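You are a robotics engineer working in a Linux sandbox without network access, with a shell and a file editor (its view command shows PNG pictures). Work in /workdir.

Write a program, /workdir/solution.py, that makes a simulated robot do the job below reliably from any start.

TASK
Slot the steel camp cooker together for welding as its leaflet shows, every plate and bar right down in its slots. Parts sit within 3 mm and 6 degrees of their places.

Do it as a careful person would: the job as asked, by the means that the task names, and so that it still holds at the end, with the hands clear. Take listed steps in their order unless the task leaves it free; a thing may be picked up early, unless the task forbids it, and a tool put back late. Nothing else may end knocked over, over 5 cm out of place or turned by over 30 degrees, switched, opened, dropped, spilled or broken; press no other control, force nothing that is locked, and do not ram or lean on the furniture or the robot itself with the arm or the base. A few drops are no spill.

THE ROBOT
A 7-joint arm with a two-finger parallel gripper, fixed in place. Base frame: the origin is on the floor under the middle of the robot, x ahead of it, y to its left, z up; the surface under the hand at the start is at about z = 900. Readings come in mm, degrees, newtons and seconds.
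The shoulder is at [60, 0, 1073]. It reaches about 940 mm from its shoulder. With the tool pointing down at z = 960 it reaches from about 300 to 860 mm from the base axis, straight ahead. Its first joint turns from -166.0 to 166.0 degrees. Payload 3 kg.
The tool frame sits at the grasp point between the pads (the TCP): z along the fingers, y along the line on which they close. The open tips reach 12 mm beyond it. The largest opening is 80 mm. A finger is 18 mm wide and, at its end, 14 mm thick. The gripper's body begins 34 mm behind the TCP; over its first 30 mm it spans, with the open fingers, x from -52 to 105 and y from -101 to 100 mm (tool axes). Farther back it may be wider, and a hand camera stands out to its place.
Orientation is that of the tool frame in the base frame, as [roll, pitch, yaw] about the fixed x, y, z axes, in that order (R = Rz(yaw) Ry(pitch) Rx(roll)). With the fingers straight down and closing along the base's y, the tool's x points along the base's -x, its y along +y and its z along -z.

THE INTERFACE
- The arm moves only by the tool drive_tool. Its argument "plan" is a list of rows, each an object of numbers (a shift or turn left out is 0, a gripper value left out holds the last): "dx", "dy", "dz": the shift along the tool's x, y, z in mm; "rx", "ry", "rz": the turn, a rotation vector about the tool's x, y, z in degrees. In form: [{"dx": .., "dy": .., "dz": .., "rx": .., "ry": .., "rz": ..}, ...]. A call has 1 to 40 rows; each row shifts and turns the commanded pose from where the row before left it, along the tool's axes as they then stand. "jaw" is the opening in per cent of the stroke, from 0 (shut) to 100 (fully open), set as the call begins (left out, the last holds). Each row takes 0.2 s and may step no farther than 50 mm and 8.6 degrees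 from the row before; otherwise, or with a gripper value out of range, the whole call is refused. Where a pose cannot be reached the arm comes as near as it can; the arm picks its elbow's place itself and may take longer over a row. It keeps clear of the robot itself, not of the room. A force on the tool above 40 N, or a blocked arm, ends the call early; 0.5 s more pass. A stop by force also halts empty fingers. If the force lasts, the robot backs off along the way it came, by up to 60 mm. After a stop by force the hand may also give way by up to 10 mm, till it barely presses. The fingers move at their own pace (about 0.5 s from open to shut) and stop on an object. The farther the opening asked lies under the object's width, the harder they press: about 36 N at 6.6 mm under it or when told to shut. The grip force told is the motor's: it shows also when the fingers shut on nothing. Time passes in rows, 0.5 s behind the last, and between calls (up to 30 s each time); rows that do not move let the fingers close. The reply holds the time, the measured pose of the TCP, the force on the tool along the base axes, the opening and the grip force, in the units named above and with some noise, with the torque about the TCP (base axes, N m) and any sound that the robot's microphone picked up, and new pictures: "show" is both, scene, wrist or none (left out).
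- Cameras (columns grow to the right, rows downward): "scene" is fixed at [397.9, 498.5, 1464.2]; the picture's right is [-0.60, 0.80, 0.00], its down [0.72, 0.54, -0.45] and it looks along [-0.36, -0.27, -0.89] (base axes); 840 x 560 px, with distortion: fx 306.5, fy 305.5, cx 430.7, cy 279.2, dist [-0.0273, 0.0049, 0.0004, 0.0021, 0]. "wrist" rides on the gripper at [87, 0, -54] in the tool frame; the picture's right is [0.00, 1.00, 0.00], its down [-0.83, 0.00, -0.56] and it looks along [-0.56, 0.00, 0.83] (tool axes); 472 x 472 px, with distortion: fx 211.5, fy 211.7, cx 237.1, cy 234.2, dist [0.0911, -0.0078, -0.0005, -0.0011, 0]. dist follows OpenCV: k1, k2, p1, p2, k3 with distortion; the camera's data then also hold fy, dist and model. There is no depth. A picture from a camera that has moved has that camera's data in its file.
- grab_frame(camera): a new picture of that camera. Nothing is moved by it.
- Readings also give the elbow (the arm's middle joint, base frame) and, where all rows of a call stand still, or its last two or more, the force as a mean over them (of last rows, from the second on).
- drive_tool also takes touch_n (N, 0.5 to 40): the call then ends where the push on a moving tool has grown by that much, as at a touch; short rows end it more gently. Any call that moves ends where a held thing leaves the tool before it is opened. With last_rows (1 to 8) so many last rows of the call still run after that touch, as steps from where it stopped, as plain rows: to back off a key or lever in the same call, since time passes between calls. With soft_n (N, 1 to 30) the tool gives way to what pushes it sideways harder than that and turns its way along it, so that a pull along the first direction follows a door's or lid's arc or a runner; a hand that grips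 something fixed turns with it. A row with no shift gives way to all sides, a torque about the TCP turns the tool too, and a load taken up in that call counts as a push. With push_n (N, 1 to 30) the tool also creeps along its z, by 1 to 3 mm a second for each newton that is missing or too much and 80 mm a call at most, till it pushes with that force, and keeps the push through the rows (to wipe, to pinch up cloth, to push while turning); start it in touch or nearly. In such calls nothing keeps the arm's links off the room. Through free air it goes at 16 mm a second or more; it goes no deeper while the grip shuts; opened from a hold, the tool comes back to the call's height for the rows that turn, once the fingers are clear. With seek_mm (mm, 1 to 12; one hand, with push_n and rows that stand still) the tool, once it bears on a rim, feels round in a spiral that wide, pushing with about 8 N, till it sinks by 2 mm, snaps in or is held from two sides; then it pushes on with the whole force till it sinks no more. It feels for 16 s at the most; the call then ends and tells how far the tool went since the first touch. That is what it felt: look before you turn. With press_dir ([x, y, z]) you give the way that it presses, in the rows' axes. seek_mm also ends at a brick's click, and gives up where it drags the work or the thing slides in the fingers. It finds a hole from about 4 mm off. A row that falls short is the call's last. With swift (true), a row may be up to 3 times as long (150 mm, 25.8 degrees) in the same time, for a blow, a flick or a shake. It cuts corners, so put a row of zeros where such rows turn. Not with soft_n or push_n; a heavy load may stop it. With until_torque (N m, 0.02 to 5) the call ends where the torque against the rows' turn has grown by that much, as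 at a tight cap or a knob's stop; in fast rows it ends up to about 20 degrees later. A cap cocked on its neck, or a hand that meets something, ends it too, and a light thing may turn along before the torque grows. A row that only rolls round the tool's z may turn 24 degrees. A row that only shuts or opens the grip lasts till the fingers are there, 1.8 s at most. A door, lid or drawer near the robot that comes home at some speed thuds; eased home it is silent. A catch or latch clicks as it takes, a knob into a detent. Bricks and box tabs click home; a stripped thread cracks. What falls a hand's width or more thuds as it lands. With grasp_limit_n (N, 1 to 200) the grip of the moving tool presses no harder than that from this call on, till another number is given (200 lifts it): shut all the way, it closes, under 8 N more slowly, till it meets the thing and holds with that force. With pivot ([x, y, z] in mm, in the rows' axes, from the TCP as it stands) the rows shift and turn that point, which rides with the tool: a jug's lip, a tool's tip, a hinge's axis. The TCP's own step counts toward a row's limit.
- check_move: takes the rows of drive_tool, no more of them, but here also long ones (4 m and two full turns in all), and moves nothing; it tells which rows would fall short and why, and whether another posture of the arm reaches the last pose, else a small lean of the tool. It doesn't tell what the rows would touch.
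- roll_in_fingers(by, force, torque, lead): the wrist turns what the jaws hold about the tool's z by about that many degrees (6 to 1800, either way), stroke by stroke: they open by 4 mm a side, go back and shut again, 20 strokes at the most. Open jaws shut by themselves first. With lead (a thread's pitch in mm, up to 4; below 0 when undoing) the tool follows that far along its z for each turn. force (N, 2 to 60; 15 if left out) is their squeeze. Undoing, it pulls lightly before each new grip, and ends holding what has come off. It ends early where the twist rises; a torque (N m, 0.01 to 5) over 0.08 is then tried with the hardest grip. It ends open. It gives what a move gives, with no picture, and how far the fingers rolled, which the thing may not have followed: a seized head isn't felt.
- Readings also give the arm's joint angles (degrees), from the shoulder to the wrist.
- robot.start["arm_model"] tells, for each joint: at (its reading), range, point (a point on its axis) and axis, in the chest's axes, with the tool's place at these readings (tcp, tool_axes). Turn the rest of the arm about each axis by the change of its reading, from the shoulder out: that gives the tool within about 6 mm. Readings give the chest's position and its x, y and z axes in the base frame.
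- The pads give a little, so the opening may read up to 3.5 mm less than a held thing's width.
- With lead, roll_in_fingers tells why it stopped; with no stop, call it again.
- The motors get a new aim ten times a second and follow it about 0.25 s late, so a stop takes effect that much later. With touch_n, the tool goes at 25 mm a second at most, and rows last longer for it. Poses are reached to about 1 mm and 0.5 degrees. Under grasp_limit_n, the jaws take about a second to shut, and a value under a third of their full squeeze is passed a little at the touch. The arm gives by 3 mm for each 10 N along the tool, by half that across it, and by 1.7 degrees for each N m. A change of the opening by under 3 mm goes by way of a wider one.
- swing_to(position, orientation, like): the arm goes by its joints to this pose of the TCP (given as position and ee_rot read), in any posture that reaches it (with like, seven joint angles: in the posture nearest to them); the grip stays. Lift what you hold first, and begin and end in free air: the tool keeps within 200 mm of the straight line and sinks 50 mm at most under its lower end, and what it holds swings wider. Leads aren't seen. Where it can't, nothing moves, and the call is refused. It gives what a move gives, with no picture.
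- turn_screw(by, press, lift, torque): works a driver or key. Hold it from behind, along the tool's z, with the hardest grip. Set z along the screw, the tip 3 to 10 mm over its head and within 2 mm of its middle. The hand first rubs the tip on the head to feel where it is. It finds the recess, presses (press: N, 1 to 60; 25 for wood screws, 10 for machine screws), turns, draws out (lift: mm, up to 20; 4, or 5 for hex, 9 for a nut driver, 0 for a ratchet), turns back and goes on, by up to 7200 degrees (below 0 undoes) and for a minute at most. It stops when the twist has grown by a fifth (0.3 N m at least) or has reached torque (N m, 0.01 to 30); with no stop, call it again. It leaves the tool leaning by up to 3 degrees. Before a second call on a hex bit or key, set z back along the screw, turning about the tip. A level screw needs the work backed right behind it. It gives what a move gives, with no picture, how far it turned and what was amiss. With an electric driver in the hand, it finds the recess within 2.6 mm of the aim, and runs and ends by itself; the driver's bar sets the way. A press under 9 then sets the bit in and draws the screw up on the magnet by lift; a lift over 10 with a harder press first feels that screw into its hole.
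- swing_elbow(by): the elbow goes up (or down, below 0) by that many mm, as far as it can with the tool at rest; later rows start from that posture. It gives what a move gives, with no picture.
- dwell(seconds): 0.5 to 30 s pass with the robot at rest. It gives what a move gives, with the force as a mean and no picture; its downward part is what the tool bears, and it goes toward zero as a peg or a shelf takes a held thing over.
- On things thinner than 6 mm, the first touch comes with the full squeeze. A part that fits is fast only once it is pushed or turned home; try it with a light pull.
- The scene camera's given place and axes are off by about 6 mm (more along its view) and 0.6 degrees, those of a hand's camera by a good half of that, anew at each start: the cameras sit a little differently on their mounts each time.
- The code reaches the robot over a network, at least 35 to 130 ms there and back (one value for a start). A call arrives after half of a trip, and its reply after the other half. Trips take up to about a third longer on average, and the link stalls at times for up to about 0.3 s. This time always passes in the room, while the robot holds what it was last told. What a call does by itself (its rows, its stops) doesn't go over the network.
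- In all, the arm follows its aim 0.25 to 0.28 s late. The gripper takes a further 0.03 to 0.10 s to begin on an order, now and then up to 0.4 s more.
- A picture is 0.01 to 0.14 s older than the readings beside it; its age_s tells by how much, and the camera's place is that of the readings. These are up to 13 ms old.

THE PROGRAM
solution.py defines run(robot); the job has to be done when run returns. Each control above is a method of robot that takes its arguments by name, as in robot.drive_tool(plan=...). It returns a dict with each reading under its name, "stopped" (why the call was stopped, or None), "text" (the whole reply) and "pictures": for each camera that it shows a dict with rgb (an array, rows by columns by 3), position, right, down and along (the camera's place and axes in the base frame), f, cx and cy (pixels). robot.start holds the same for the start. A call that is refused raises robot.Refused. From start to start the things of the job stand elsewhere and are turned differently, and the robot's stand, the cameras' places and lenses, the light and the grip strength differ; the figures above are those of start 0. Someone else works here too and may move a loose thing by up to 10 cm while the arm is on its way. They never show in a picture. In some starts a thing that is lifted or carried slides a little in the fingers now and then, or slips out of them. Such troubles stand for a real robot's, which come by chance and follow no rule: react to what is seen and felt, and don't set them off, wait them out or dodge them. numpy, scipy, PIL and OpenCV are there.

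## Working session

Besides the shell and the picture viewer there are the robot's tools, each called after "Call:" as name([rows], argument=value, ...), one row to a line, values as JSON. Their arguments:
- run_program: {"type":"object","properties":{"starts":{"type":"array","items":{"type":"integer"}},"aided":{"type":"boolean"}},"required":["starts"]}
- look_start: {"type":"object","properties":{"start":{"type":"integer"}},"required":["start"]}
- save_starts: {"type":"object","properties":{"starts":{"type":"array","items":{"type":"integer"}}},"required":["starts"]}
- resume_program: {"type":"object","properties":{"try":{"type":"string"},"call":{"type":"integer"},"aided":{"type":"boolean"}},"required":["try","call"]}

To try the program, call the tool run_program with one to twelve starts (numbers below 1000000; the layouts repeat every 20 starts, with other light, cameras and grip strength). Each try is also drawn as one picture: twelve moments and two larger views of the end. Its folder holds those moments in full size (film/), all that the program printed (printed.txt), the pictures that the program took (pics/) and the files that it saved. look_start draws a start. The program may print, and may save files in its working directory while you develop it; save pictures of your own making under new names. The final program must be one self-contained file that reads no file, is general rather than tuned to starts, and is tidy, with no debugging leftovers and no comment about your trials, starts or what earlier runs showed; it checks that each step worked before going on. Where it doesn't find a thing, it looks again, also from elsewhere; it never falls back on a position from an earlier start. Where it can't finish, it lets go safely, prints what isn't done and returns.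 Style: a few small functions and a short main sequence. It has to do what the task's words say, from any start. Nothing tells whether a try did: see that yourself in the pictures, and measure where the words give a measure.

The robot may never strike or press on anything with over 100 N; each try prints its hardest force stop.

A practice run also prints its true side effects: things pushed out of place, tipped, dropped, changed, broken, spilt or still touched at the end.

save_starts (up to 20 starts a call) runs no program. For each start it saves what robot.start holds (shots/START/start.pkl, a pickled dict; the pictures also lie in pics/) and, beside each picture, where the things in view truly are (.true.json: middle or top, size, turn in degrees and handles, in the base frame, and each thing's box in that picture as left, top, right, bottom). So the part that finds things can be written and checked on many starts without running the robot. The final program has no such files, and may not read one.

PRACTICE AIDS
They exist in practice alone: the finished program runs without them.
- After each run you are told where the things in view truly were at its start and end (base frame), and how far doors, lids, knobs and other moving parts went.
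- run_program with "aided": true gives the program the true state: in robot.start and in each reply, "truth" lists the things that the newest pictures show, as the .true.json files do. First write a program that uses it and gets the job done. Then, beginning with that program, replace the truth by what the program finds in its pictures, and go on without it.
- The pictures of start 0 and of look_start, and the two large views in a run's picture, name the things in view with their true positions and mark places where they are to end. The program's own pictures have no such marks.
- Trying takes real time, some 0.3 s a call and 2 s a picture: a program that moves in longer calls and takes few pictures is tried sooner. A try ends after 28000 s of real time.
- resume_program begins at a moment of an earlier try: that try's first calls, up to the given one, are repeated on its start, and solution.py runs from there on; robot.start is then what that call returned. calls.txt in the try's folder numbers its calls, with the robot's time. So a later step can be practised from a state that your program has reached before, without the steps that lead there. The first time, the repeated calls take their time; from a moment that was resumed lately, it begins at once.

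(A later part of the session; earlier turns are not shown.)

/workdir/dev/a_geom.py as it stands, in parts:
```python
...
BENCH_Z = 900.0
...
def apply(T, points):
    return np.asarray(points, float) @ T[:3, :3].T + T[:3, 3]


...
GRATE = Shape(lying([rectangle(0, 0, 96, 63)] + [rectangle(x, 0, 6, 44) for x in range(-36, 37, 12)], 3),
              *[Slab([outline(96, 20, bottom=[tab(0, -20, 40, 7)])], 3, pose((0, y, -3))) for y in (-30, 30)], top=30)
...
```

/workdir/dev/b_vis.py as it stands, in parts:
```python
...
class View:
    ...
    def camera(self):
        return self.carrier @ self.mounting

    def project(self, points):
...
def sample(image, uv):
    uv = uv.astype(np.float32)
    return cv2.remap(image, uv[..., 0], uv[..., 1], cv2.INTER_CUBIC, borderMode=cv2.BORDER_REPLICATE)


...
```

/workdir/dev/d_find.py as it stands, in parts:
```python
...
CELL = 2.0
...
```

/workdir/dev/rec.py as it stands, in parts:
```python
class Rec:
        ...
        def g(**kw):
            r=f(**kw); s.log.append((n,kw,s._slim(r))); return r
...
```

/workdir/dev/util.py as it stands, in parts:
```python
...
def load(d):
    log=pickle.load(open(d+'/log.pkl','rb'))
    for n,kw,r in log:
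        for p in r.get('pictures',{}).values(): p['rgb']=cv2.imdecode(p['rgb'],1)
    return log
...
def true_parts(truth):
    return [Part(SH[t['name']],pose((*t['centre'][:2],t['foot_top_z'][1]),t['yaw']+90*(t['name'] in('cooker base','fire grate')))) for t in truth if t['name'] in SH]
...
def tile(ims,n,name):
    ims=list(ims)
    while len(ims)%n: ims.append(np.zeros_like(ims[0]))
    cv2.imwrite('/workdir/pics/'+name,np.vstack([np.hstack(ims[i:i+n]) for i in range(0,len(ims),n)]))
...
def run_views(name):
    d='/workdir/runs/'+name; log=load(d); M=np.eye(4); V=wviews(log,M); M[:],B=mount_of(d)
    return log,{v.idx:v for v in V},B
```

View /workdir/pics/o.png

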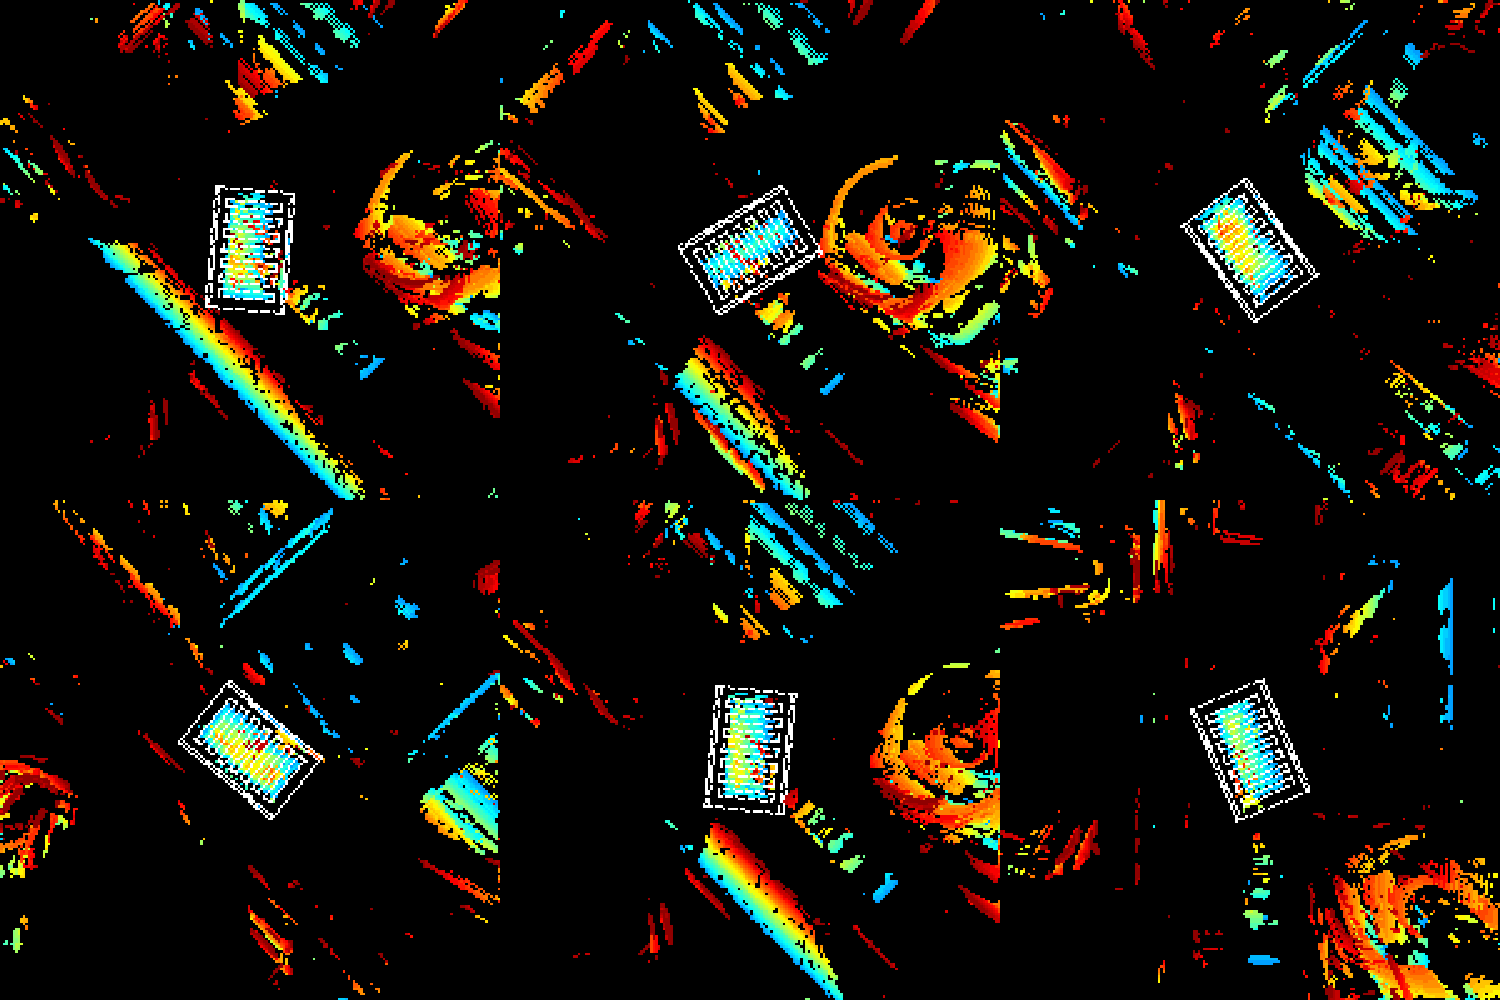

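```bash
cd /workdir/dev; cat > t18.py <<'E'
from util import *
log=load('/workdir/runs/008_start0')
print(log[37][2]['text']); print(log[37][2].keys(), log[37][2]['stopped']); print(log[65][2]['text'][-500:]); print(log[36][2]['text'][-400:])
for i in range(18,38): print(i,log[i][2].get('position'),log[i][2].get('ee_rot'),log[i][2].get('joint angles'))
E
python t18.py
cat > t17.py <<'E'
from util import *
def clutter(views, centre):
    ticks, eye = np.arange(-260, 260, CELL), views[1].camera[:3, 3]
    bench = np.dstack(np.meshgrid(centre[0] + ticks, centre[1] + ticks, [BENCH_Z]))
    layers = np.array([bench + (eye - bench) * height / (eye[2] - BENCH_Z) for height in range(0, 170, 3)])
    unlike = np.array([cv2.blur(np.std([sample(view.light ** 0.4, view.project(layer)) for view in views], 0).sum(2), (9, 9))
                       for layer in layers])
    points = np.take_along_axis(layers, unlike.argmin(0)[None, ..., None], 0)[0]
    ref=sample(views[1].light**.4,views[1].project(bench))
    tex=cv2.blur(abs(ref-cv2.blur(ref,(9,9))).sum(2),(9,9))
    return points[(points[..., 2] > BENCH_Z + 45) & (unlike.min(0) < 0.7*tex)&(tex>0.1)]
ims=[]
for name in ('008_start15','008_start1','008_start0','008_start8','008_start6','008_start11'):
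    log,I,B=run_views(name); vs=[v for k,v in I.items() if k>19][:3]; P=true_parts(vs[0].truth); g=[p for p in P if p.shape is GRATE][0]
    H=np.zeros((200,200)); t=time.time()
    C=clutter(vs,g.at[:3,3])
    for c in C[C[:,2].argsort()]:
        u=((c-g.at[:3,3])/2+100).astype(int)
        if 0<=u[0]<200 and 0<=u[1]<200: H[u[1],u[0]]=c[2]-900
    im=cv2.applyColorMap((H*1.5).astype(np.uint8),cv2.COLORMAP_JET); im[H==0]=0
    for u in ((apply(g.at,g.shape.points)-g.at[:3,3])/2+100).astype(int): im[u[1],u[0]]=255
    ims.append(cv2.resize(im[::-1],None,fx=2.,fy=2.,interpolation=0))
tile(ims,3,'o.png'); print(time.time()-t)
E
python t17.py
```

```text
time: 112.5
position: [464.2, 393.2, 1164.6]
ee_rot: [-179.9, 20.0, 25.0]
contact_force: [-0.2, 1.1, -2.2]
torque: [0.01, -0.05, 0.01]
opening: 63.1
finger_force: 36.1
joint angles: [163.8, -44.6, -92.2, 82.3, -30.8, 108.5, -135.5]
elbow: [298.3, 13.7, 1297.7]
out of reach, approached as far as the arm can: row 6 (row 6: joint 1 at its end (1 is at the shoulder); short by 7.0 mm and 7.0 degrees)
joints allow a turn about the tool's z of: [250.0, -70.0]
chest position: [-0.0, -0.0, 1073.0]
chest axes: [[1.0, 0.0001, 0.0], [-0.0001, 1.0, 0.0], [0.0, 0.0, 1.0]]
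dict_keys(['stopped', 'text', 'time', 'position', 'ee_rot', 'contact_force', 'torque', 'opening', 'finger_force', 'joint angles', 'elbow', 'out of reach, approached as far as the arm can', "joints allow a turn about the tool's z of", 'chest position', 'chest axes', 'truth', 'pictures']) None
2.9, 1200.7]
ee_rot: [171.5, -35.2, -118.6]
contact_force: [-0.6, 0.1, -0.1]
torque: [-0.03, 0.0, 0.0]
opening: 27.6
finger_force: 0.0
joint angles: [47.5, 47.9, -12.6, 24.9, 4.9, 143.6, -19.8]
elbow: [270.0, 199.3, 1223.9]
out of reach, approached as far as the arm can: row 8 (row 8: the arm is stretched; short by 8.0 mm and 6.0 degrees)
joints allow a turn about the tool's z of: [140.0, -200.0]
chest position: [-0.0, -0.0, 1073.0]
chest axes: [[1.0, 0.0, 0.0], [0.0, 1.0, 0.0], [0.0, 0.0, 1.0]]
4, 1163.7]
ee_rot: [180.0, 20.0, -8.3]
contact_force: [0.8, -0.4, -2.5]
torque: [-0.02, -0.01, -0.02]
opening: 63.1
finger_force: 35.8
joint angles: [144.3, -39.0, -85.3, 97.5, -20.0, 93.7, -108.9]
elbow: [265.1, -46.5, 1325.6]
joints allow a turn about the tool's z of: [250.0, -120.0]
chest position: [0.1, -0.0, 1073.0]
chest axes: [[1.0, 0.0001, -0.0001], [-0.0001, 1.0, 0.0], [0.0001, 0.0, 1.0]]
18 [294.6, 503.1, 1098.8] [180.0, -14.9, -115.2] [79.3, 9.8, -15.4, 99.9, 2.3, 85.5, -1.5]
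19 [294.5, 503.1, 1097.8] [180.0, -14.9, -115.2] [79.2, 9.9, -15.4, 100.0, 2.3, 85.4, -1.5]
20 [422.6, 67.3, 1157.2] [-179.8, -9.9, -89.9] [64.6, -43.6, -36.9, 135.7, -32.4, 88.6, -49.9]
21 [422.6, 67.3, 1157.2] [-179.8, -9.9, -90.0] [64.6, -43.6, -36.9, 135.7, -32.4, 88.6, -49.9]
22 [480.5, 170.7, 1150.6] [179.9, -14.9, -149.7] [62.2, -11.8, -36.1, 115.1, -7.6, 89.6, -1.6]
23 [480.5, 170.7, 1150.6] [179.9, -14.9, -149.7] [62.2, -11.8, -36.1, 115.1, -7.6, 89.6, -1.6]
24 [373.3, 177.0, 1156.2] [179.9, -10.1, 140.4] [48.7, -36.0, -19.3, 138.1, -1.5, 79.3, 73.1]
25 [373.3, 177.0, 1156.2] [179.9, -10.1, 140.4] [48.7, -36.0, -19.3, 138.1, -1.5, 79.3, 73.1]
26 [373.3, 177.0, 1156.2] [179.9, -10.1, 140.4] [48.7, -36.0, -19.3, 138.1, -1.5, 79.3, 73.1]
27 [407.3, 152.9, 979.8] [179.8, 20.3, 127.5] [36.4, -22.3, -6.5, 157.5, -31.9, 46.5, 105.3]
28 [407.3, 152.9, 979.8] [179.8, 20.3, 127.6] [36.4, -22.3, -6.5, 157.5, -31.9, 46.5, 105.3]
29 [411.8, 155.7, 951.2] [179.8, 20.3, 127.5] [35.2, -17.2, -6.2, 157.8, -34.3, 41.4, 108.1]
30 [411.8, 155.7, 951.2] [179.8, 20.3, 127.5] [35.2, -17.2, -6.2, 157.8, -34.3, 41.4, 108.1]
31 [407.3, 152.7, 922.2] [179.8, 19.8, 127.1] [33.8, -13.5, -6.0, 159.3, -36.9, 36.5, 111.2]
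32 [407.3, 152.7, 922.2] [179.8, 19.8, 127.1] [33.8, -13.5, -6.0, 159.3, -36.9, 36.5, 111.2]
33 [409.3, 154.1, 921.1] [-179.8, 20.1, 127.5] [33.7, -12.8, -5.8, 158.8, -37.1, 36.6, 111.2]
34 [409.2, 154.0, 921.0] [-179.8, 20.1, 127.6] [33.7, -12.8, -5.8, 158.8, -37.2, 36.7, 111.3]
35 [409.6, 152.5, 951.5] [-179.8, 20.0, 127.6] [37.0, -17.8, -8.4, 158.1, -34.6, 42.1, 108.0]
36 [457.3, 362.4, 1163.7] [180.0, 20.0, -8.3] [144.3, -39.0, -85.3, 97.5, -20.0, 93.7, -108.9]
37 [464.2, 393.2, 1164.6] [-179.9, 20.0, 25.0] [163.8, -44.6, -92.2, 82.3, -30.8, 108.5, -135.5]
1.7615504264831543
```

View /workdir/pics/o.png

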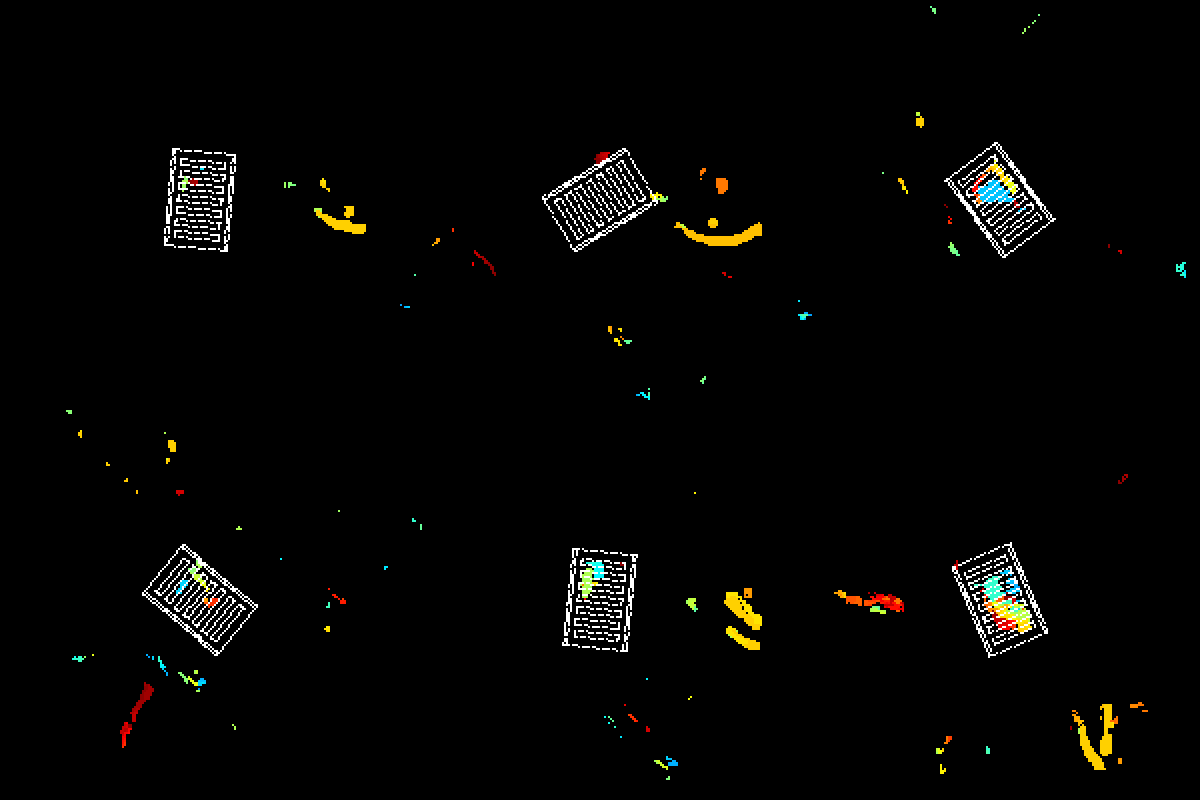

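```bash
cd /workdir; for r in 008_start6 008_start8; do grep -E "call|plan|  at|probe|down|relax|placed|base moved" runs/$r/notes.txt | cut -c1-105 | sed -n 1,42p; done
```

```text
grate call 20 t 66.7
 plan 74.5148651867876 [ 24.   0.  -8. 180. -20. 180.]
 base moved [1.11 0.15 0.   0.   0.   0.05] 0.68
  at 2 [ 0.17  0.13 12.21 -0.17  0.2   0.24] [-0.08  0.08 -1.88 -0.03  0.02  0.02]
  probe 0 [-0.88  0.3   4.93 -0.17  0.    0.04] [-0.7  -0.78 -0.31  0.02  0.    0.  ]
  down [-0.31 -0.03  0.69 -0.27 -0.1  -0.03] [-0.86 -1.13 10.33 -0.14  0.15  0.  ]
  relax [-0.27  0.03  0.83 -0.27  0.   -0.03] [-0.16  0.91  7.39 -0.08  0.14 -0.06]
 placed [-0.36  0.02  0.4  -0.41 -0.63 -0.01] 0.84
first side plate call 49 t 133.4
 plan 0.14185057708859716 [  0.   0. -16. 180.   0. 180.]
 base moved [ 0.01 -0.1   0.   -0.   -0.   -0.08] 0.78
  at 4 [ 0.01 -0.06 17.34  0.22  0.37 -0.08] [ 0.15 -0.02 -4.35  0.02 -0.01  0.01]
  probe 0 [-0.82  0.48 11.44  0.42  0.37 -0.08] [-0.4   1.08  7.15 -0.05  0.1   0.  ]
  probe -0.8 [-0.7  -0.25  7.94  0.32  0.27  0.02] [-0.21  1.58  2.9   0.1  -0.07  0.01]
  probe -1.6 [-0.64 -0.5   8.64  0.52  0.37  0.02] [-1.46  2.15 -0.53  0.21  0.17 -0.01]
  down [-0.44 -0.24  0.64  0.12  0.17  0.02] [-0.82 -0.31  9.08 -0.29  0.27  0.03]
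  relax [-1.18 -0.23  0.64  0.02  0.37  0.02] [-0.41 -0.31  7.32  0.17 -0.16 -0.03]
 placed [-0.54 -0.21  0.65  0.   -0.13 -0.01] 0.95
second side plate call 76 t 187.9
 plan 0.12753274944747892 [  0.   0. -16. 180.   0. 180.]
 base moved [-0.06 -0.12  0.    0.   -0.    0.03] 0.75
  at 3 [-0.12 -0.32 14.18  0.01 -0.   -0.08] [ 0.07 -0.29 -4.65  0.   -0.02  0.05]
  probe 0 [ 0.57  0.26 10.48  0.01 -0.   -0.08] [-1.01 -0.89  3.19 -0.06  0.   -0.02]
  probe -0.8 [ 0.6   0.36 10.48  0.21  0.1  -0.08] [-2.12 -1.53  4.47 -0.05  0.1  -0.02]
  probe -1.6 [ 0.55 -0.54  8.38  0.31  0.2   0.02] [-1.2   0.82 -0.25  0.07  0.22  0.  ]
  down [ 0.89 -0.46  0.68 -0.09 -0.3   0.02] [-2.07 -0.87  8.54 -0.23  0.35  0.01]
  relax [ 0.82 -0.39  0.68 -0.09 -0.3  -0.08] [-1.11  0.03  7.33  0.11 -0.11 -0.06]
 placed [ 0.42 -0.26  0.66  0.04 -0.15 -0.1 ] 0.85
vent plate call 102 t 239.8
 plan 2.4916745234016235 [  0.   0. -16. 180. -14.   0.]
 base moved [-0.21 -0.67 -0.    0.   -0.   -0.6 ] 0.71
  at 2 [  0.57  -0.31 104.93   0.31  -0.27  -0.04] [ 0.07 -0.09 -4.38  0.01 -0.01 -0.01]
  probe 0 [-0.01  0.7  97.83 -0.17  0.03  0.02] [-0.35 -0.43  0.02 -0.07  0.    0.04]
  down [ 0.38  0.04  0.93 -0.08 -0.67 -0.05] [-0.19 -2.02  9.71 -0.36 -0.16 -0.03]
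  relax [ 0.32  0.12  0.93 -0.08 -0.67 -0.05] [ 0.32 -1.61  7.18 -0.29 -0.25 -0.05]
 placed [-0.47 -0.21  0.86 -0.11  0.01 -0.23] 0.93
door plate call 126 t 302.8
 plan 0.1604398940824916 [  0.   0. -16. 180.   0. 180.]
 base moved [ 0.13 -0.58  0.   -0.    0.    0.07] 0.81
  at 5 [ -0.64   0.25 102.67   0.13   0.31   0.13] [ 0.22  0.26 -3.85  0.   -0.01  0.  ]
  probe 0 [-0.92  0.27 97.57  0.13  0.31  0.13] [-0.27 -0.05  0.05 -0.01  0.01 -0.01]
  down [-1.58 -0.13  1.67  0.13  0.01  0.14] [-0.33 -0.01  5.55 -0.08 -0.05  0.03]
grate call 20 t 69.2
 plan 1348.390613312891 [-24.   0.  -8. 180.  20. 180.]
 base moved [ 0.1  -0.29  0.   -0.   -0.   -0.05] 0.7
  at 2 [-0.48  0.08 12.03  0.12  0.12  0.23] [-0.38 -0.32 -1.9  -0.04 -0.04 -0.01]
  probe 0 [ 0.11 -0.31  4.93  0.12  0.12  0.23] [0.4  0.47 0.2  0.03 0.01 0.03]
  down [-0.58 -0.74  0.33 -0.16  0.11  0.23] [-1.3  -0.74  8.56 -0.12 -0.08  0.05]
  relax [-0.54 -0.29  0.33 -0.16  0.11  0.13] [ 0.52  0.35  6.69  0.02 -0.09 -0.02]
 placed [-0.4  -0.21  0.13 -0.05  0.14 -0.01] 0.86
first side plate call 49 t 130.5
 plan 0.11822807697399157 [  0.   0. -16. 180.   0. 180.]
 base moved [ 0.02 -0.49  0.   -0.    0.   -0.02] 0.82
  at 3 [-0.69 -0.22 13.23 -0.21  0.11  0.22] [ 0.01  0.08 -4.68  0.02  0.04  0.02]
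  probe 0 [-0.32 -0.55  8.13 -0.21  0.11  0.22] [ 0.12  0.15  0.18 -0.02 -0.04  0.  ]
  down [-0.24 -0.59  0.43 -0.11  0.11  0.12] [-1.34 -1.13  9.08 -0.2   0.07 -0.19]
  relax [-0.25 -0.48  0.43 -0.21  0.11  0.12] [-0.13 -0.24  8.08  0.07  0.1   0.08]
 placed [-0.63 -0.49  0.95  0.28  0.56 -0.07] 0.61
second side plate call 73 t 175.2
 plan 0.12473147887287303 [  0.   0. -16. 180.   0. 180.]
 base moved [-0.15 -0.08  0.    0.   -0.   -0.08] 0.75
  at 2 [ 0.    0.24 15.77  0.18  0.12 -0.09] [-0.12  0.06 -4.57  0.04 -0.03 -0.03]
  probe 0 [ 0.07  0.14 11.67  0.08  0.12  0.01] [-0.2   0.11  6.07  0.    0.1   0.01]
  probe -0.8 [ 0.09  0.22 11.67  0.38  0.12  0.01] [-1.24 -0.74  7.36 -0.06  0.16  0.03]
  probe -1.6 [-0.17  0.09 11.47  0.48  0.12  0.01] [-1.18 -2.08  8.48 -0.23  0.24  0.06]
  probe 0.4 [ 0.07 -0.03 11.37 -0.02  0.12  0.01] [ 1.03 -0.31  7.02 -0.01 -0.02  0.05]
  probe 1.0 [ 0.11 -0.   11.37 -0.22  0.12 -0.09] [ 2.08  0.26  6.84  0.11 -0.09  0.03]
  probe 1.8 [ 0.    0.8  11.57 -0.12  0.12 -0.09] [ 1.71  0.51  7.61  0.02 -0.1   0.03]
  probe 2.6 [ 0.04  2.66 11.47 -0.02  0.12  0.01] [ 1.    0.59  7.52  0.08 -0.03  0.06]
  probe 3.4 [ 0.01  2.76 11.47 -0.22  0.12 -0.09] [ 2.16  0.64  7.71  0.1  -0.14  0.05]
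  probe -1.0 [ 0.35  0.83 11.37  0.48  0.12  0.01] [-0.65 -0.91  8.48 -0.14  0.15  0.07]
  probe -1.8 [ 0.24  0.42 11.37  0.58  0.12  0.01] [-2.11 -1.25  9.05 -0.22  0.25  0.04]
  probe -2.6 [ 0.18  0.51 11.37  0.68  0.12  0.01] [-2.15 -1.06  8.34 -0.23  0.26  0.02]
  probe -3.4 [ 0.   -0.95  8.17  0.58  0.02 -0.09] [-1.36 -1.12 -0.05 -0.15  0.22  0.  ]
  down [ 0.22 -0.78  0.36  0.08  0.02 -0.09] [-0.42 -1.07  8.27 -0.1   0.09  0.04]
  relax [ 0.05 -0.78  0.37  0.08  0.12 -0.09] [ 0.31 -0.57  6.63  0.    0.04  0.02]
 placed [ 0.12 -0.65  0.54  0.12  0.21 -0.14] 0.85
vent plate call 107 t 234.9
 plan 5.192776488138648 [  0.   0. -16. 180. -20.   0.]
 base moved [-0.51  0.09 -0.   -0.   -0.   -0.16] 0.8
  at 5 [  0.3   -0.31 103.17  -0.06  -0.03  -0.01] [-0.22 -0.03 -4.45 -0.01  0.01  0.01]
  probe 0 [ 0.14 -0.04 97.87 -0.06 -0.03 -0.01] [ 0.27  0.09  0.1   0.04 -0.01 -0.02]
  down [ 1.35  0.48  1.36  0.13 -0.43 -0.04] [-2.75 -3.4  13.7  -0.26  0.17 -0.05]
  relax [ 0.99  0.27  1.36  0.04 -0.23 -0.07] [-0.99 -1.52  9.93  0.21 -0.26 -0.08]
```

```bash
cd /workdir/dev && cat build.sh && cat a_geom.py b_vis.py
```

```text
#!/bin/bash
cd /workdir/dev
if [ "$1" = final ]; then cat [a-f]_*.py | grep -v '#DBG' > ../solution.py; else cat [a-f]_*.py rec.py > ../solution.py; fi
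python -m py_compile ../solution.py && wc -l ../solution.py; rm -rf ../__pycache__
"""Slots the camp cooker together: grate, two side plates, vent plate, door plate, three pot bars.

Lengths are in mm, angles in degrees, poses are 4 x 4 matrices. A part's frame lies in the middle
of its top, with x along it, y across it (the way the fingers close) and z up.
"""
import itertools
from collections import namedtuple

import cv2
import numpy as np
from numpy.linalg import inv, norm
from scipy.spatial import cKDTree
from scipy.spatial.transform import Rotation

BENCH_Z = 900.0


# ---------------------------------------------------------------- poses

def pose(xyz=(0, 0, 0), yaw=0.0, pitch=0.0, roll=0.0):
    T = np.eye(4)
    T[:3, :3] = Rotation.from_euler("xyz", [roll, pitch, yaw], degrees=True).as_matrix()
    T[:3, 3] = xyz
    return T


def twist(v):
    """The pose made of a shift v[:3] and a rotation vector v[3:]."""
    T = pose(v[:3])
    T[:3, :3] = Rotation.from_rotvec(v[3:], degrees=True).as_matrix()
    return T


def offset(A, B):
    """Shift and rotation vector that lead from A to B, in A's axes."""
    D = inv(A) @ B
    return np.r_[D[:3, 3], Rotation.from_matrix(D[:3, :3]).as_rotvec(degrees=True)]


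def apply(T, points):
    return np.asarray(points, float) @ T[:3, :3].T + T[:3, 3]


def raised(T, height):
    return pose((0, 0, height)) @ T


def heading(v):
    return np.degrees(np.arctan2(v[1], v[0]))


def upright(T):
    return pose(T[:3, 3], heading(T[:3, 1]) - 90)


def unit(v):
    return v / np.maximum(norm(v, axis=-1, keepdims=True), 1e-9)


# ---------------------------------------------------------------- shapes

class Slab:
    """Flat stock: closed outlines in its frame's x-z plane, with a thickness along y."""

    def __init__(self, loops, thickness, frame=np.eye(4)):
        self.a = np.vstack(loops).astype(float)
        self.b = np.vstack([np.roll(loop, -1, axis=0) for loop in loops]).astype(float)
        self.half, self.frame = thickness / 2, frame

    def edges(self):
        h = self.half
        for (x0, z0), (x1, z1) in zip(self.a, self.b):
            yield apply(self.frame, [(x0, -h, z0), (x1, -h, z1)])
            yield apply(self.frame, [(x0, h, z0), (x1, h, z1)])
            yield apply(self.frame, [(x0, -h, z0), (x0, h, z0)])

    def hides(self, T, eye, points):
        """Which of the points the slab covers, as seen from eye, when its part is at T."""
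        into = inv(T @ self.frame)
        eye = apply(into, eye)
        ray = apply(into, points) - eye
        ray -= 0.3 * unit(ray)
        low = np.insert(self.a.min(0), 1, -self.half)
        high = np.insert(self.a.max(0), 1, self.half)
        t = (np.array([low, high]) - eye)[:, None] / np.where(ray == 0, 1e-9, ray)
        enter, leave = np.maximum(t.min(0).max(1), 0), np.minimum(t.max(0).min(1), 1)
        hidden = enter < leave
        start = (eye + (enter[hidden, None] + 1e-6) * ray[hidden])[:, None, ::2]
        run = ((leave - enter)[hidden, None] * ray[hidden])[:, None, ::2]
        side, gap = self.b - self.a, self.a - start
        det = run[..., 0] * side[:, 1] - run[..., 1] * side[:, 0] + 1e-12
        on_run = (gap[..., 0] * side[:, 1] - gap[..., 1] * side[:, 0]) / det
        on_side = (gap[..., 0] * run[..., 1] - gap[..., 1] * run[..., 0]) / det
        ahead = (on_side >= 0) & (on_side < 1) & (on_run > 0)
        hidden[hidden] = (ahead.sum(1) % 2 == 1) | (ahead & (on_run < 1)).any(1)
        return hidden


class Shape:
    """A part made of slabs, with points sampled along all its edges.

    As it is laid out, its top is so high over the bench, and a rack hides it up to rim.
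    """

    def __init__(self, *slabs, top=0.0, rim=0.0):
        self.slabs, self.top, self.rim = slabs, BENCH_Z + top, BENCH_Z + rim
        points, along, ids = [], [], []
        for i, (a, b) in enumerate(e for slab in slabs for e in slab.edges()):
            length = norm(b - a)
            if length > 2.9:
                for s in np.linspace(1.3, length - 1.3, max(3, int(length / 2.5))):
                    points.append(a + s * unit(b - a))
                    along.append(unit(b - a))
                    ids.append(i)
        self.points, self.along, self.ids = np.array(points), np.array(along), np.array(ids)
        self.length, self.width, self.height = np.ptp(self.points, axis=0)


def rectangle(x, z, length, height):
    return [(x + i * length / 2, z + k * height / 2) for i, k in ((-1, -1), (1, -1), (1, 1), (-1, 1))]


def slot(x, z, depth):
    """Left to right, a 5 mm slot with a chamfered mouth; it runs up from z if depth is positive."""
    c = z + np.sign(depth) * 1.5
    return [(x - 4, z), (x - 2.5, c), (x - 2.5, z + depth), (x + 2.5, z + depth), (x + 2.5, c), (x + 4, z)]


def tab(x, z, width, depth):
    left, right, end = x - width / 2, x + width / 2, z - depth
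    return [(left, z), (left, end + 1.5), (left + 1.5, end), (right - 1.5, end), (right, end + 1.5), (right, z)]


def outline(length, height, top=(), bottom=()):
    upper = [(-length / 2, 0), *itertools.chain(*top), (length / 2, 0)]
    lower = [(-length / 2, -height), *itertools.chain(*bottom), (length / 2, -height)]
    return upper + lower[::-1]


def lying(loops, thickness):
    return Slab(loops, thickness, pose((0, 0, -thickness / 2), roll=90))


END_OUTLINE = outline(150, 100, bottom=[slot(x, -100, 50) for x in (-55, 55)])
BASE = Shape(lying([rectangle(0, 0, 170, 170)] + [rectangle(0, y, 41.6, 4.6) for y in (-30, 30)]
                   + [rectangle(x, y, 25, 5) for x in (-30, 30) for y in (-55, 55)], 6), top=26)
GRATE = Shape(lying([rectangle(0, 0, 96, 63)] + [rectangle(x, 0, 6, 44) for x in range(-36, 37, 12)], 3),
              *[Slab([outline(96, 20, bottom=[tab(0, -20, 40, 7)])], 3, pose((0, y, -3))) for y in (-30, 30)], top=30)
SIDE = Shape(Slab([outline(150, 100, [slot(x, 0, -50 if abs(x) > 50 else -8) for x in (-55, -30, 0, 30, 55)],
                           [tab(x, -100, 24, 11) for x in (-30, 30)])], 4), top=115, rim=30)
VENT = Shape(Slab([END_OUTLINE], 4), top=104, rim=30)
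DOOR = Shape(Slab([END_OUTLINE, rectangle(0, -50, 64, 50)], 4), top=104, rim=30)
BAR = Shape(Slab([outline(144, 30, bottom=[slot(x, -30, 9) for x in (-55, 55)])], 4), top=34, rim=18)
FINGER = Shape(Slab([[(0.2, 12), (16, 12), (18, -10), (30, -36), (8, -36), (6, -14), (0.2, -11)]], 23, pose(yaw=90)))
PALM = Shape(Slab([rectangle(0, -69, 28, 70)], 210))


# ---------------------------------------------------------------- pictures

class Part:
    def __init__(self, shape, at):
        self.shape, self.at = shape, at


def camera_of(picture):
    T = pose(picture["position"])
    T[:3, :3] = Rotation.from_matrix(np.column_stack([picture[k] for k in ("right", "down", "along")])).as_matrix()
    return T


class View:
    """One picture. The hand camera's views have the tool's pose and share the camera's mounting on it."""

    def __init__(self, picture, tool=None, opening=0.0, mounting=None):
        self.focal = np.array([picture["f"], picture.get("fy", picture["f"])])
        self.centre = np.array([picture["cx"], picture["cy"]])
        self.dist = picture.get("dist", np.zeros(5))
        self.rgb = np.asarray(picture["rgb"], np.float32)
        self.light = cv2.GaussianBlur((self.rgb / 255) ** 2.2, (0, 0), 0.6)
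        self.carrier, self.mounting, self.hand = np.eye(4), camera_of(picture), []
        if tool is not None:
            fingers = [Part(FINGER, tool @ pose(yaw=yaw) @ pose((0, opening / 2, 0))) for yaw in (0, 180)]
            self.carrier, self.mounting, self.hand = tool, mounting, [Part(PALM, tool), *fingers]

    @property
    def camera(self):
        return self.carrier @ self.mounting

    def project(self, points):
        p = apply(inv(self.camera), points)
        x, y = (p[..., i] / np.maximum(p[..., 2], 1e-3) for i in (0, 1))
        k1, k2, p1, p2, k3 = self.dist
        r2 = x * x + y * y
        k = 1 + r2 * (k1 + r2 * (k2 + r2 * k3))
        uv = np.stack([x * k + 2 * p1 * x * y + p2 * (r2 + 2 * x * x),
                       y * k + 2 * p2 * x * y + p1 * (r2 + 2 * y * y)], -1)
        return np.where((r2 < 4)[..., None], uv * self.focal + self.centre, -1000)

    def shows(self, uv, margin=3):
        return ((uv > margin) & (uv < np.array(self.rgb.shape[1::-1]) - 1 - margin)).all(-1)

    def sees(self, points, parts):
        seen = self.shows(self.project(points))
        for part in [*parts, *self.hand]:
            for slab in part.shape.slabs:
                seen[seen] = ~slab.hides(part.at, self.camera[:3, 3], points[seen])
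        return seen


def sample(image, uv):
    uv = uv.astype(np.float32)
    return cv2.remap(image, uv[..., 0], uv[..., 1], cv2.INTER_CUBIC, borderMode=cv2.BORDER_REPLICATE)


class Edges:
    """The edge points of a part that one view sees, each with the contrast found across it."""

    def __init__(self, view, part, others, reach):
        points = apply(part.at, part.shape.points)
        along = view.project(points + 0.1 * part.shape.along @ part.at[:3, :3].T) - view.project(points)
        seen = view.sees(points, [part, *others]) & (norm(along, axis=1) > 0.012) & (points[:, 2] > part.shape.rim)
        self.view, self.part, self.points, self.count = view, part, part.shape.points[seen], seen.sum()
        if self.count:
            self.uv, along = view.project(points[seen]), unit(along[seen])
            self.normal = along[:, ::-1] * (1, -1)
            self.steps = np.arange(-reach, reach + 0.1, 0.5)
            line = self.uv[:, None] + np.arange(-reach - 0.5, reach + 0.6, 0.5)[:, None] * self.normal[:, None]
            light = sum(sample(view.light, line + s * along[:, None]) for s in (-0.8, 0, 0.8)) / 3
            self.rise = norm(light[:, 2:] - light[:, :-2], axis=2)
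            self.contrast = 3.6 * self.rise / (abs(light[:, 1:-1].mean(2)) + 0.005) ** 0.75
            self.weight = np.ones(self.count)
            i, j = cKDTree(self.uv).query_pairs(6, output_type="ndarray").T
            ids, apart = part.shape.ids[seen], self.uv[i] - self.uv[j]
            crowded = ((ids[i] != ids[j]) & (abs((along[i] * along[j]).sum(1)) > 0.95)
                       & (abs((apart * self.normal[i]).sum(1)) < 2.2) & (norm(apart, axis=1) < 3))
            self.weight[np.r_[i[crowded], j[crowded]]] = 0.15

    def shift(self, points):
        return ((self.view.project(points) - self.uv) * self.normal).sum(1)

    def slopes(self):
        """Pixels across each edge per mm and degree: six columns for the part, six for the camera."""
        points = apply(self.part.at, self.points)
        slope = np.column_stack([self.shift(points + d) - self.shift(points - d) for d in 0.05 * np.eye(3)]) * 10
        columns = []
        for T, sign in ((self.part.at, 1), (self.view.camera, -1)):
            local = sign * slope @ T[:3, :3]
            columns += [local, np.radians(np.cross(apply(inv(T), points), local))]
        return np.hstack(columns)

    def misses(self, window):
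        """How far each edge in the picture lies from the model's, and how distinct it is."""
        before, here, after = self.rise[:, :-2], self.rise[:, 1:-1], self.rise[:, 2:]
        miss = self.steps[1:-1] + 0.25 * (after - before) / np.maximum(2 * here - before - after, 1e-6)
        miss -= self.shift(apply(self.part.at, self.points))[:, None]
        contrast = self.contrast[:, 1:-1] * ((here >= before) & (here > after))
        distinct = contrast ** 2 / (contrast ** 2 + 0.3 ** 2)
        best = np.arange(self.count), (distinct * np.sqrt(contrast) * np.exp(-(miss / window) ** 2 / 2)).argmax(1)
        return np.clip(miss[best], -50, 50), distinct[best]


def edges_in(views, part, others, reach):
    found = [Edges(view, part, [o for o in others if o is not part], reach) for view in views]
    return [edges for edges in found if edges.count]


def search(views, part, others, span, step):
    """Moves the part to the pose, on a grid within +-span, where most of its edges show."""
    found = edges_in(views, part, others, 30)
    axes = [np.arange(-int(s / step), int(s / step) + 1) * step for s in span]
    grid = np.array(list(itertools.product(*axes)), np.float32)
    score = -1e-3 * norm(grid, axis=1)
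    for edges in found:
        merit = edges.weight[:, None] * edges.contrast / (edges.contrast + 0.5)
        merit[:, [0, -1]] = 0
        for slope, row in zip(edges.slopes()[:, :6].astype(np.float32), merit):
            score += row.take((2 * (grid @ slope) + len(row) / 2).astype(int), mode="clip")
    part.at = part.at @ twist(grid[score.argmax()])


def refine(views, part, others, freedom, camera_freedom=(0,) * 6):
    """Fits the part's pose, and the hand camera's mounting if it is given freedom, to the edges.

    A freedom is the expected error in mm and degrees. Returns the share of edges that agree.
    """
    stiffness = 1 / np.maximum(np.r_[freedom, camera_freedom], 1e-4) ** 2
    moved, agreement = np.zeros(12), 0.0
    for window in (2.0, 1.0):
        found = edges_in(views, part, others, 6)
        for scale in np.array([1, 0.7, 0.5, 0.4]) * window if found else ():
            miss, distinct = np.hstack([edges.misses(window) for edges in found])
            slopes = np.vstack([edges.slopes() for edges in found])
            worth = np.hstack([edges.weight for edges in found])
            weighted = slopes.T * worth * distinct / (1 + (miss / scale) ** 2) ** 2
            step = np.linalg.solve(weighted @ slopes + np.diag(stiffness), weighted @ miss - stiffness * moved)
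            moved += step
            part.at = part.at @ twist(step[:6])
            if any(camera_freedom):
                views[0].mounting[:] = views[0].mounting @ twist(step[6:])
            agreement = worth @ ((abs(miss) < 0.7) & (distinct > 0.3)) / max(worth.sum(), 20)
    return agreement
```

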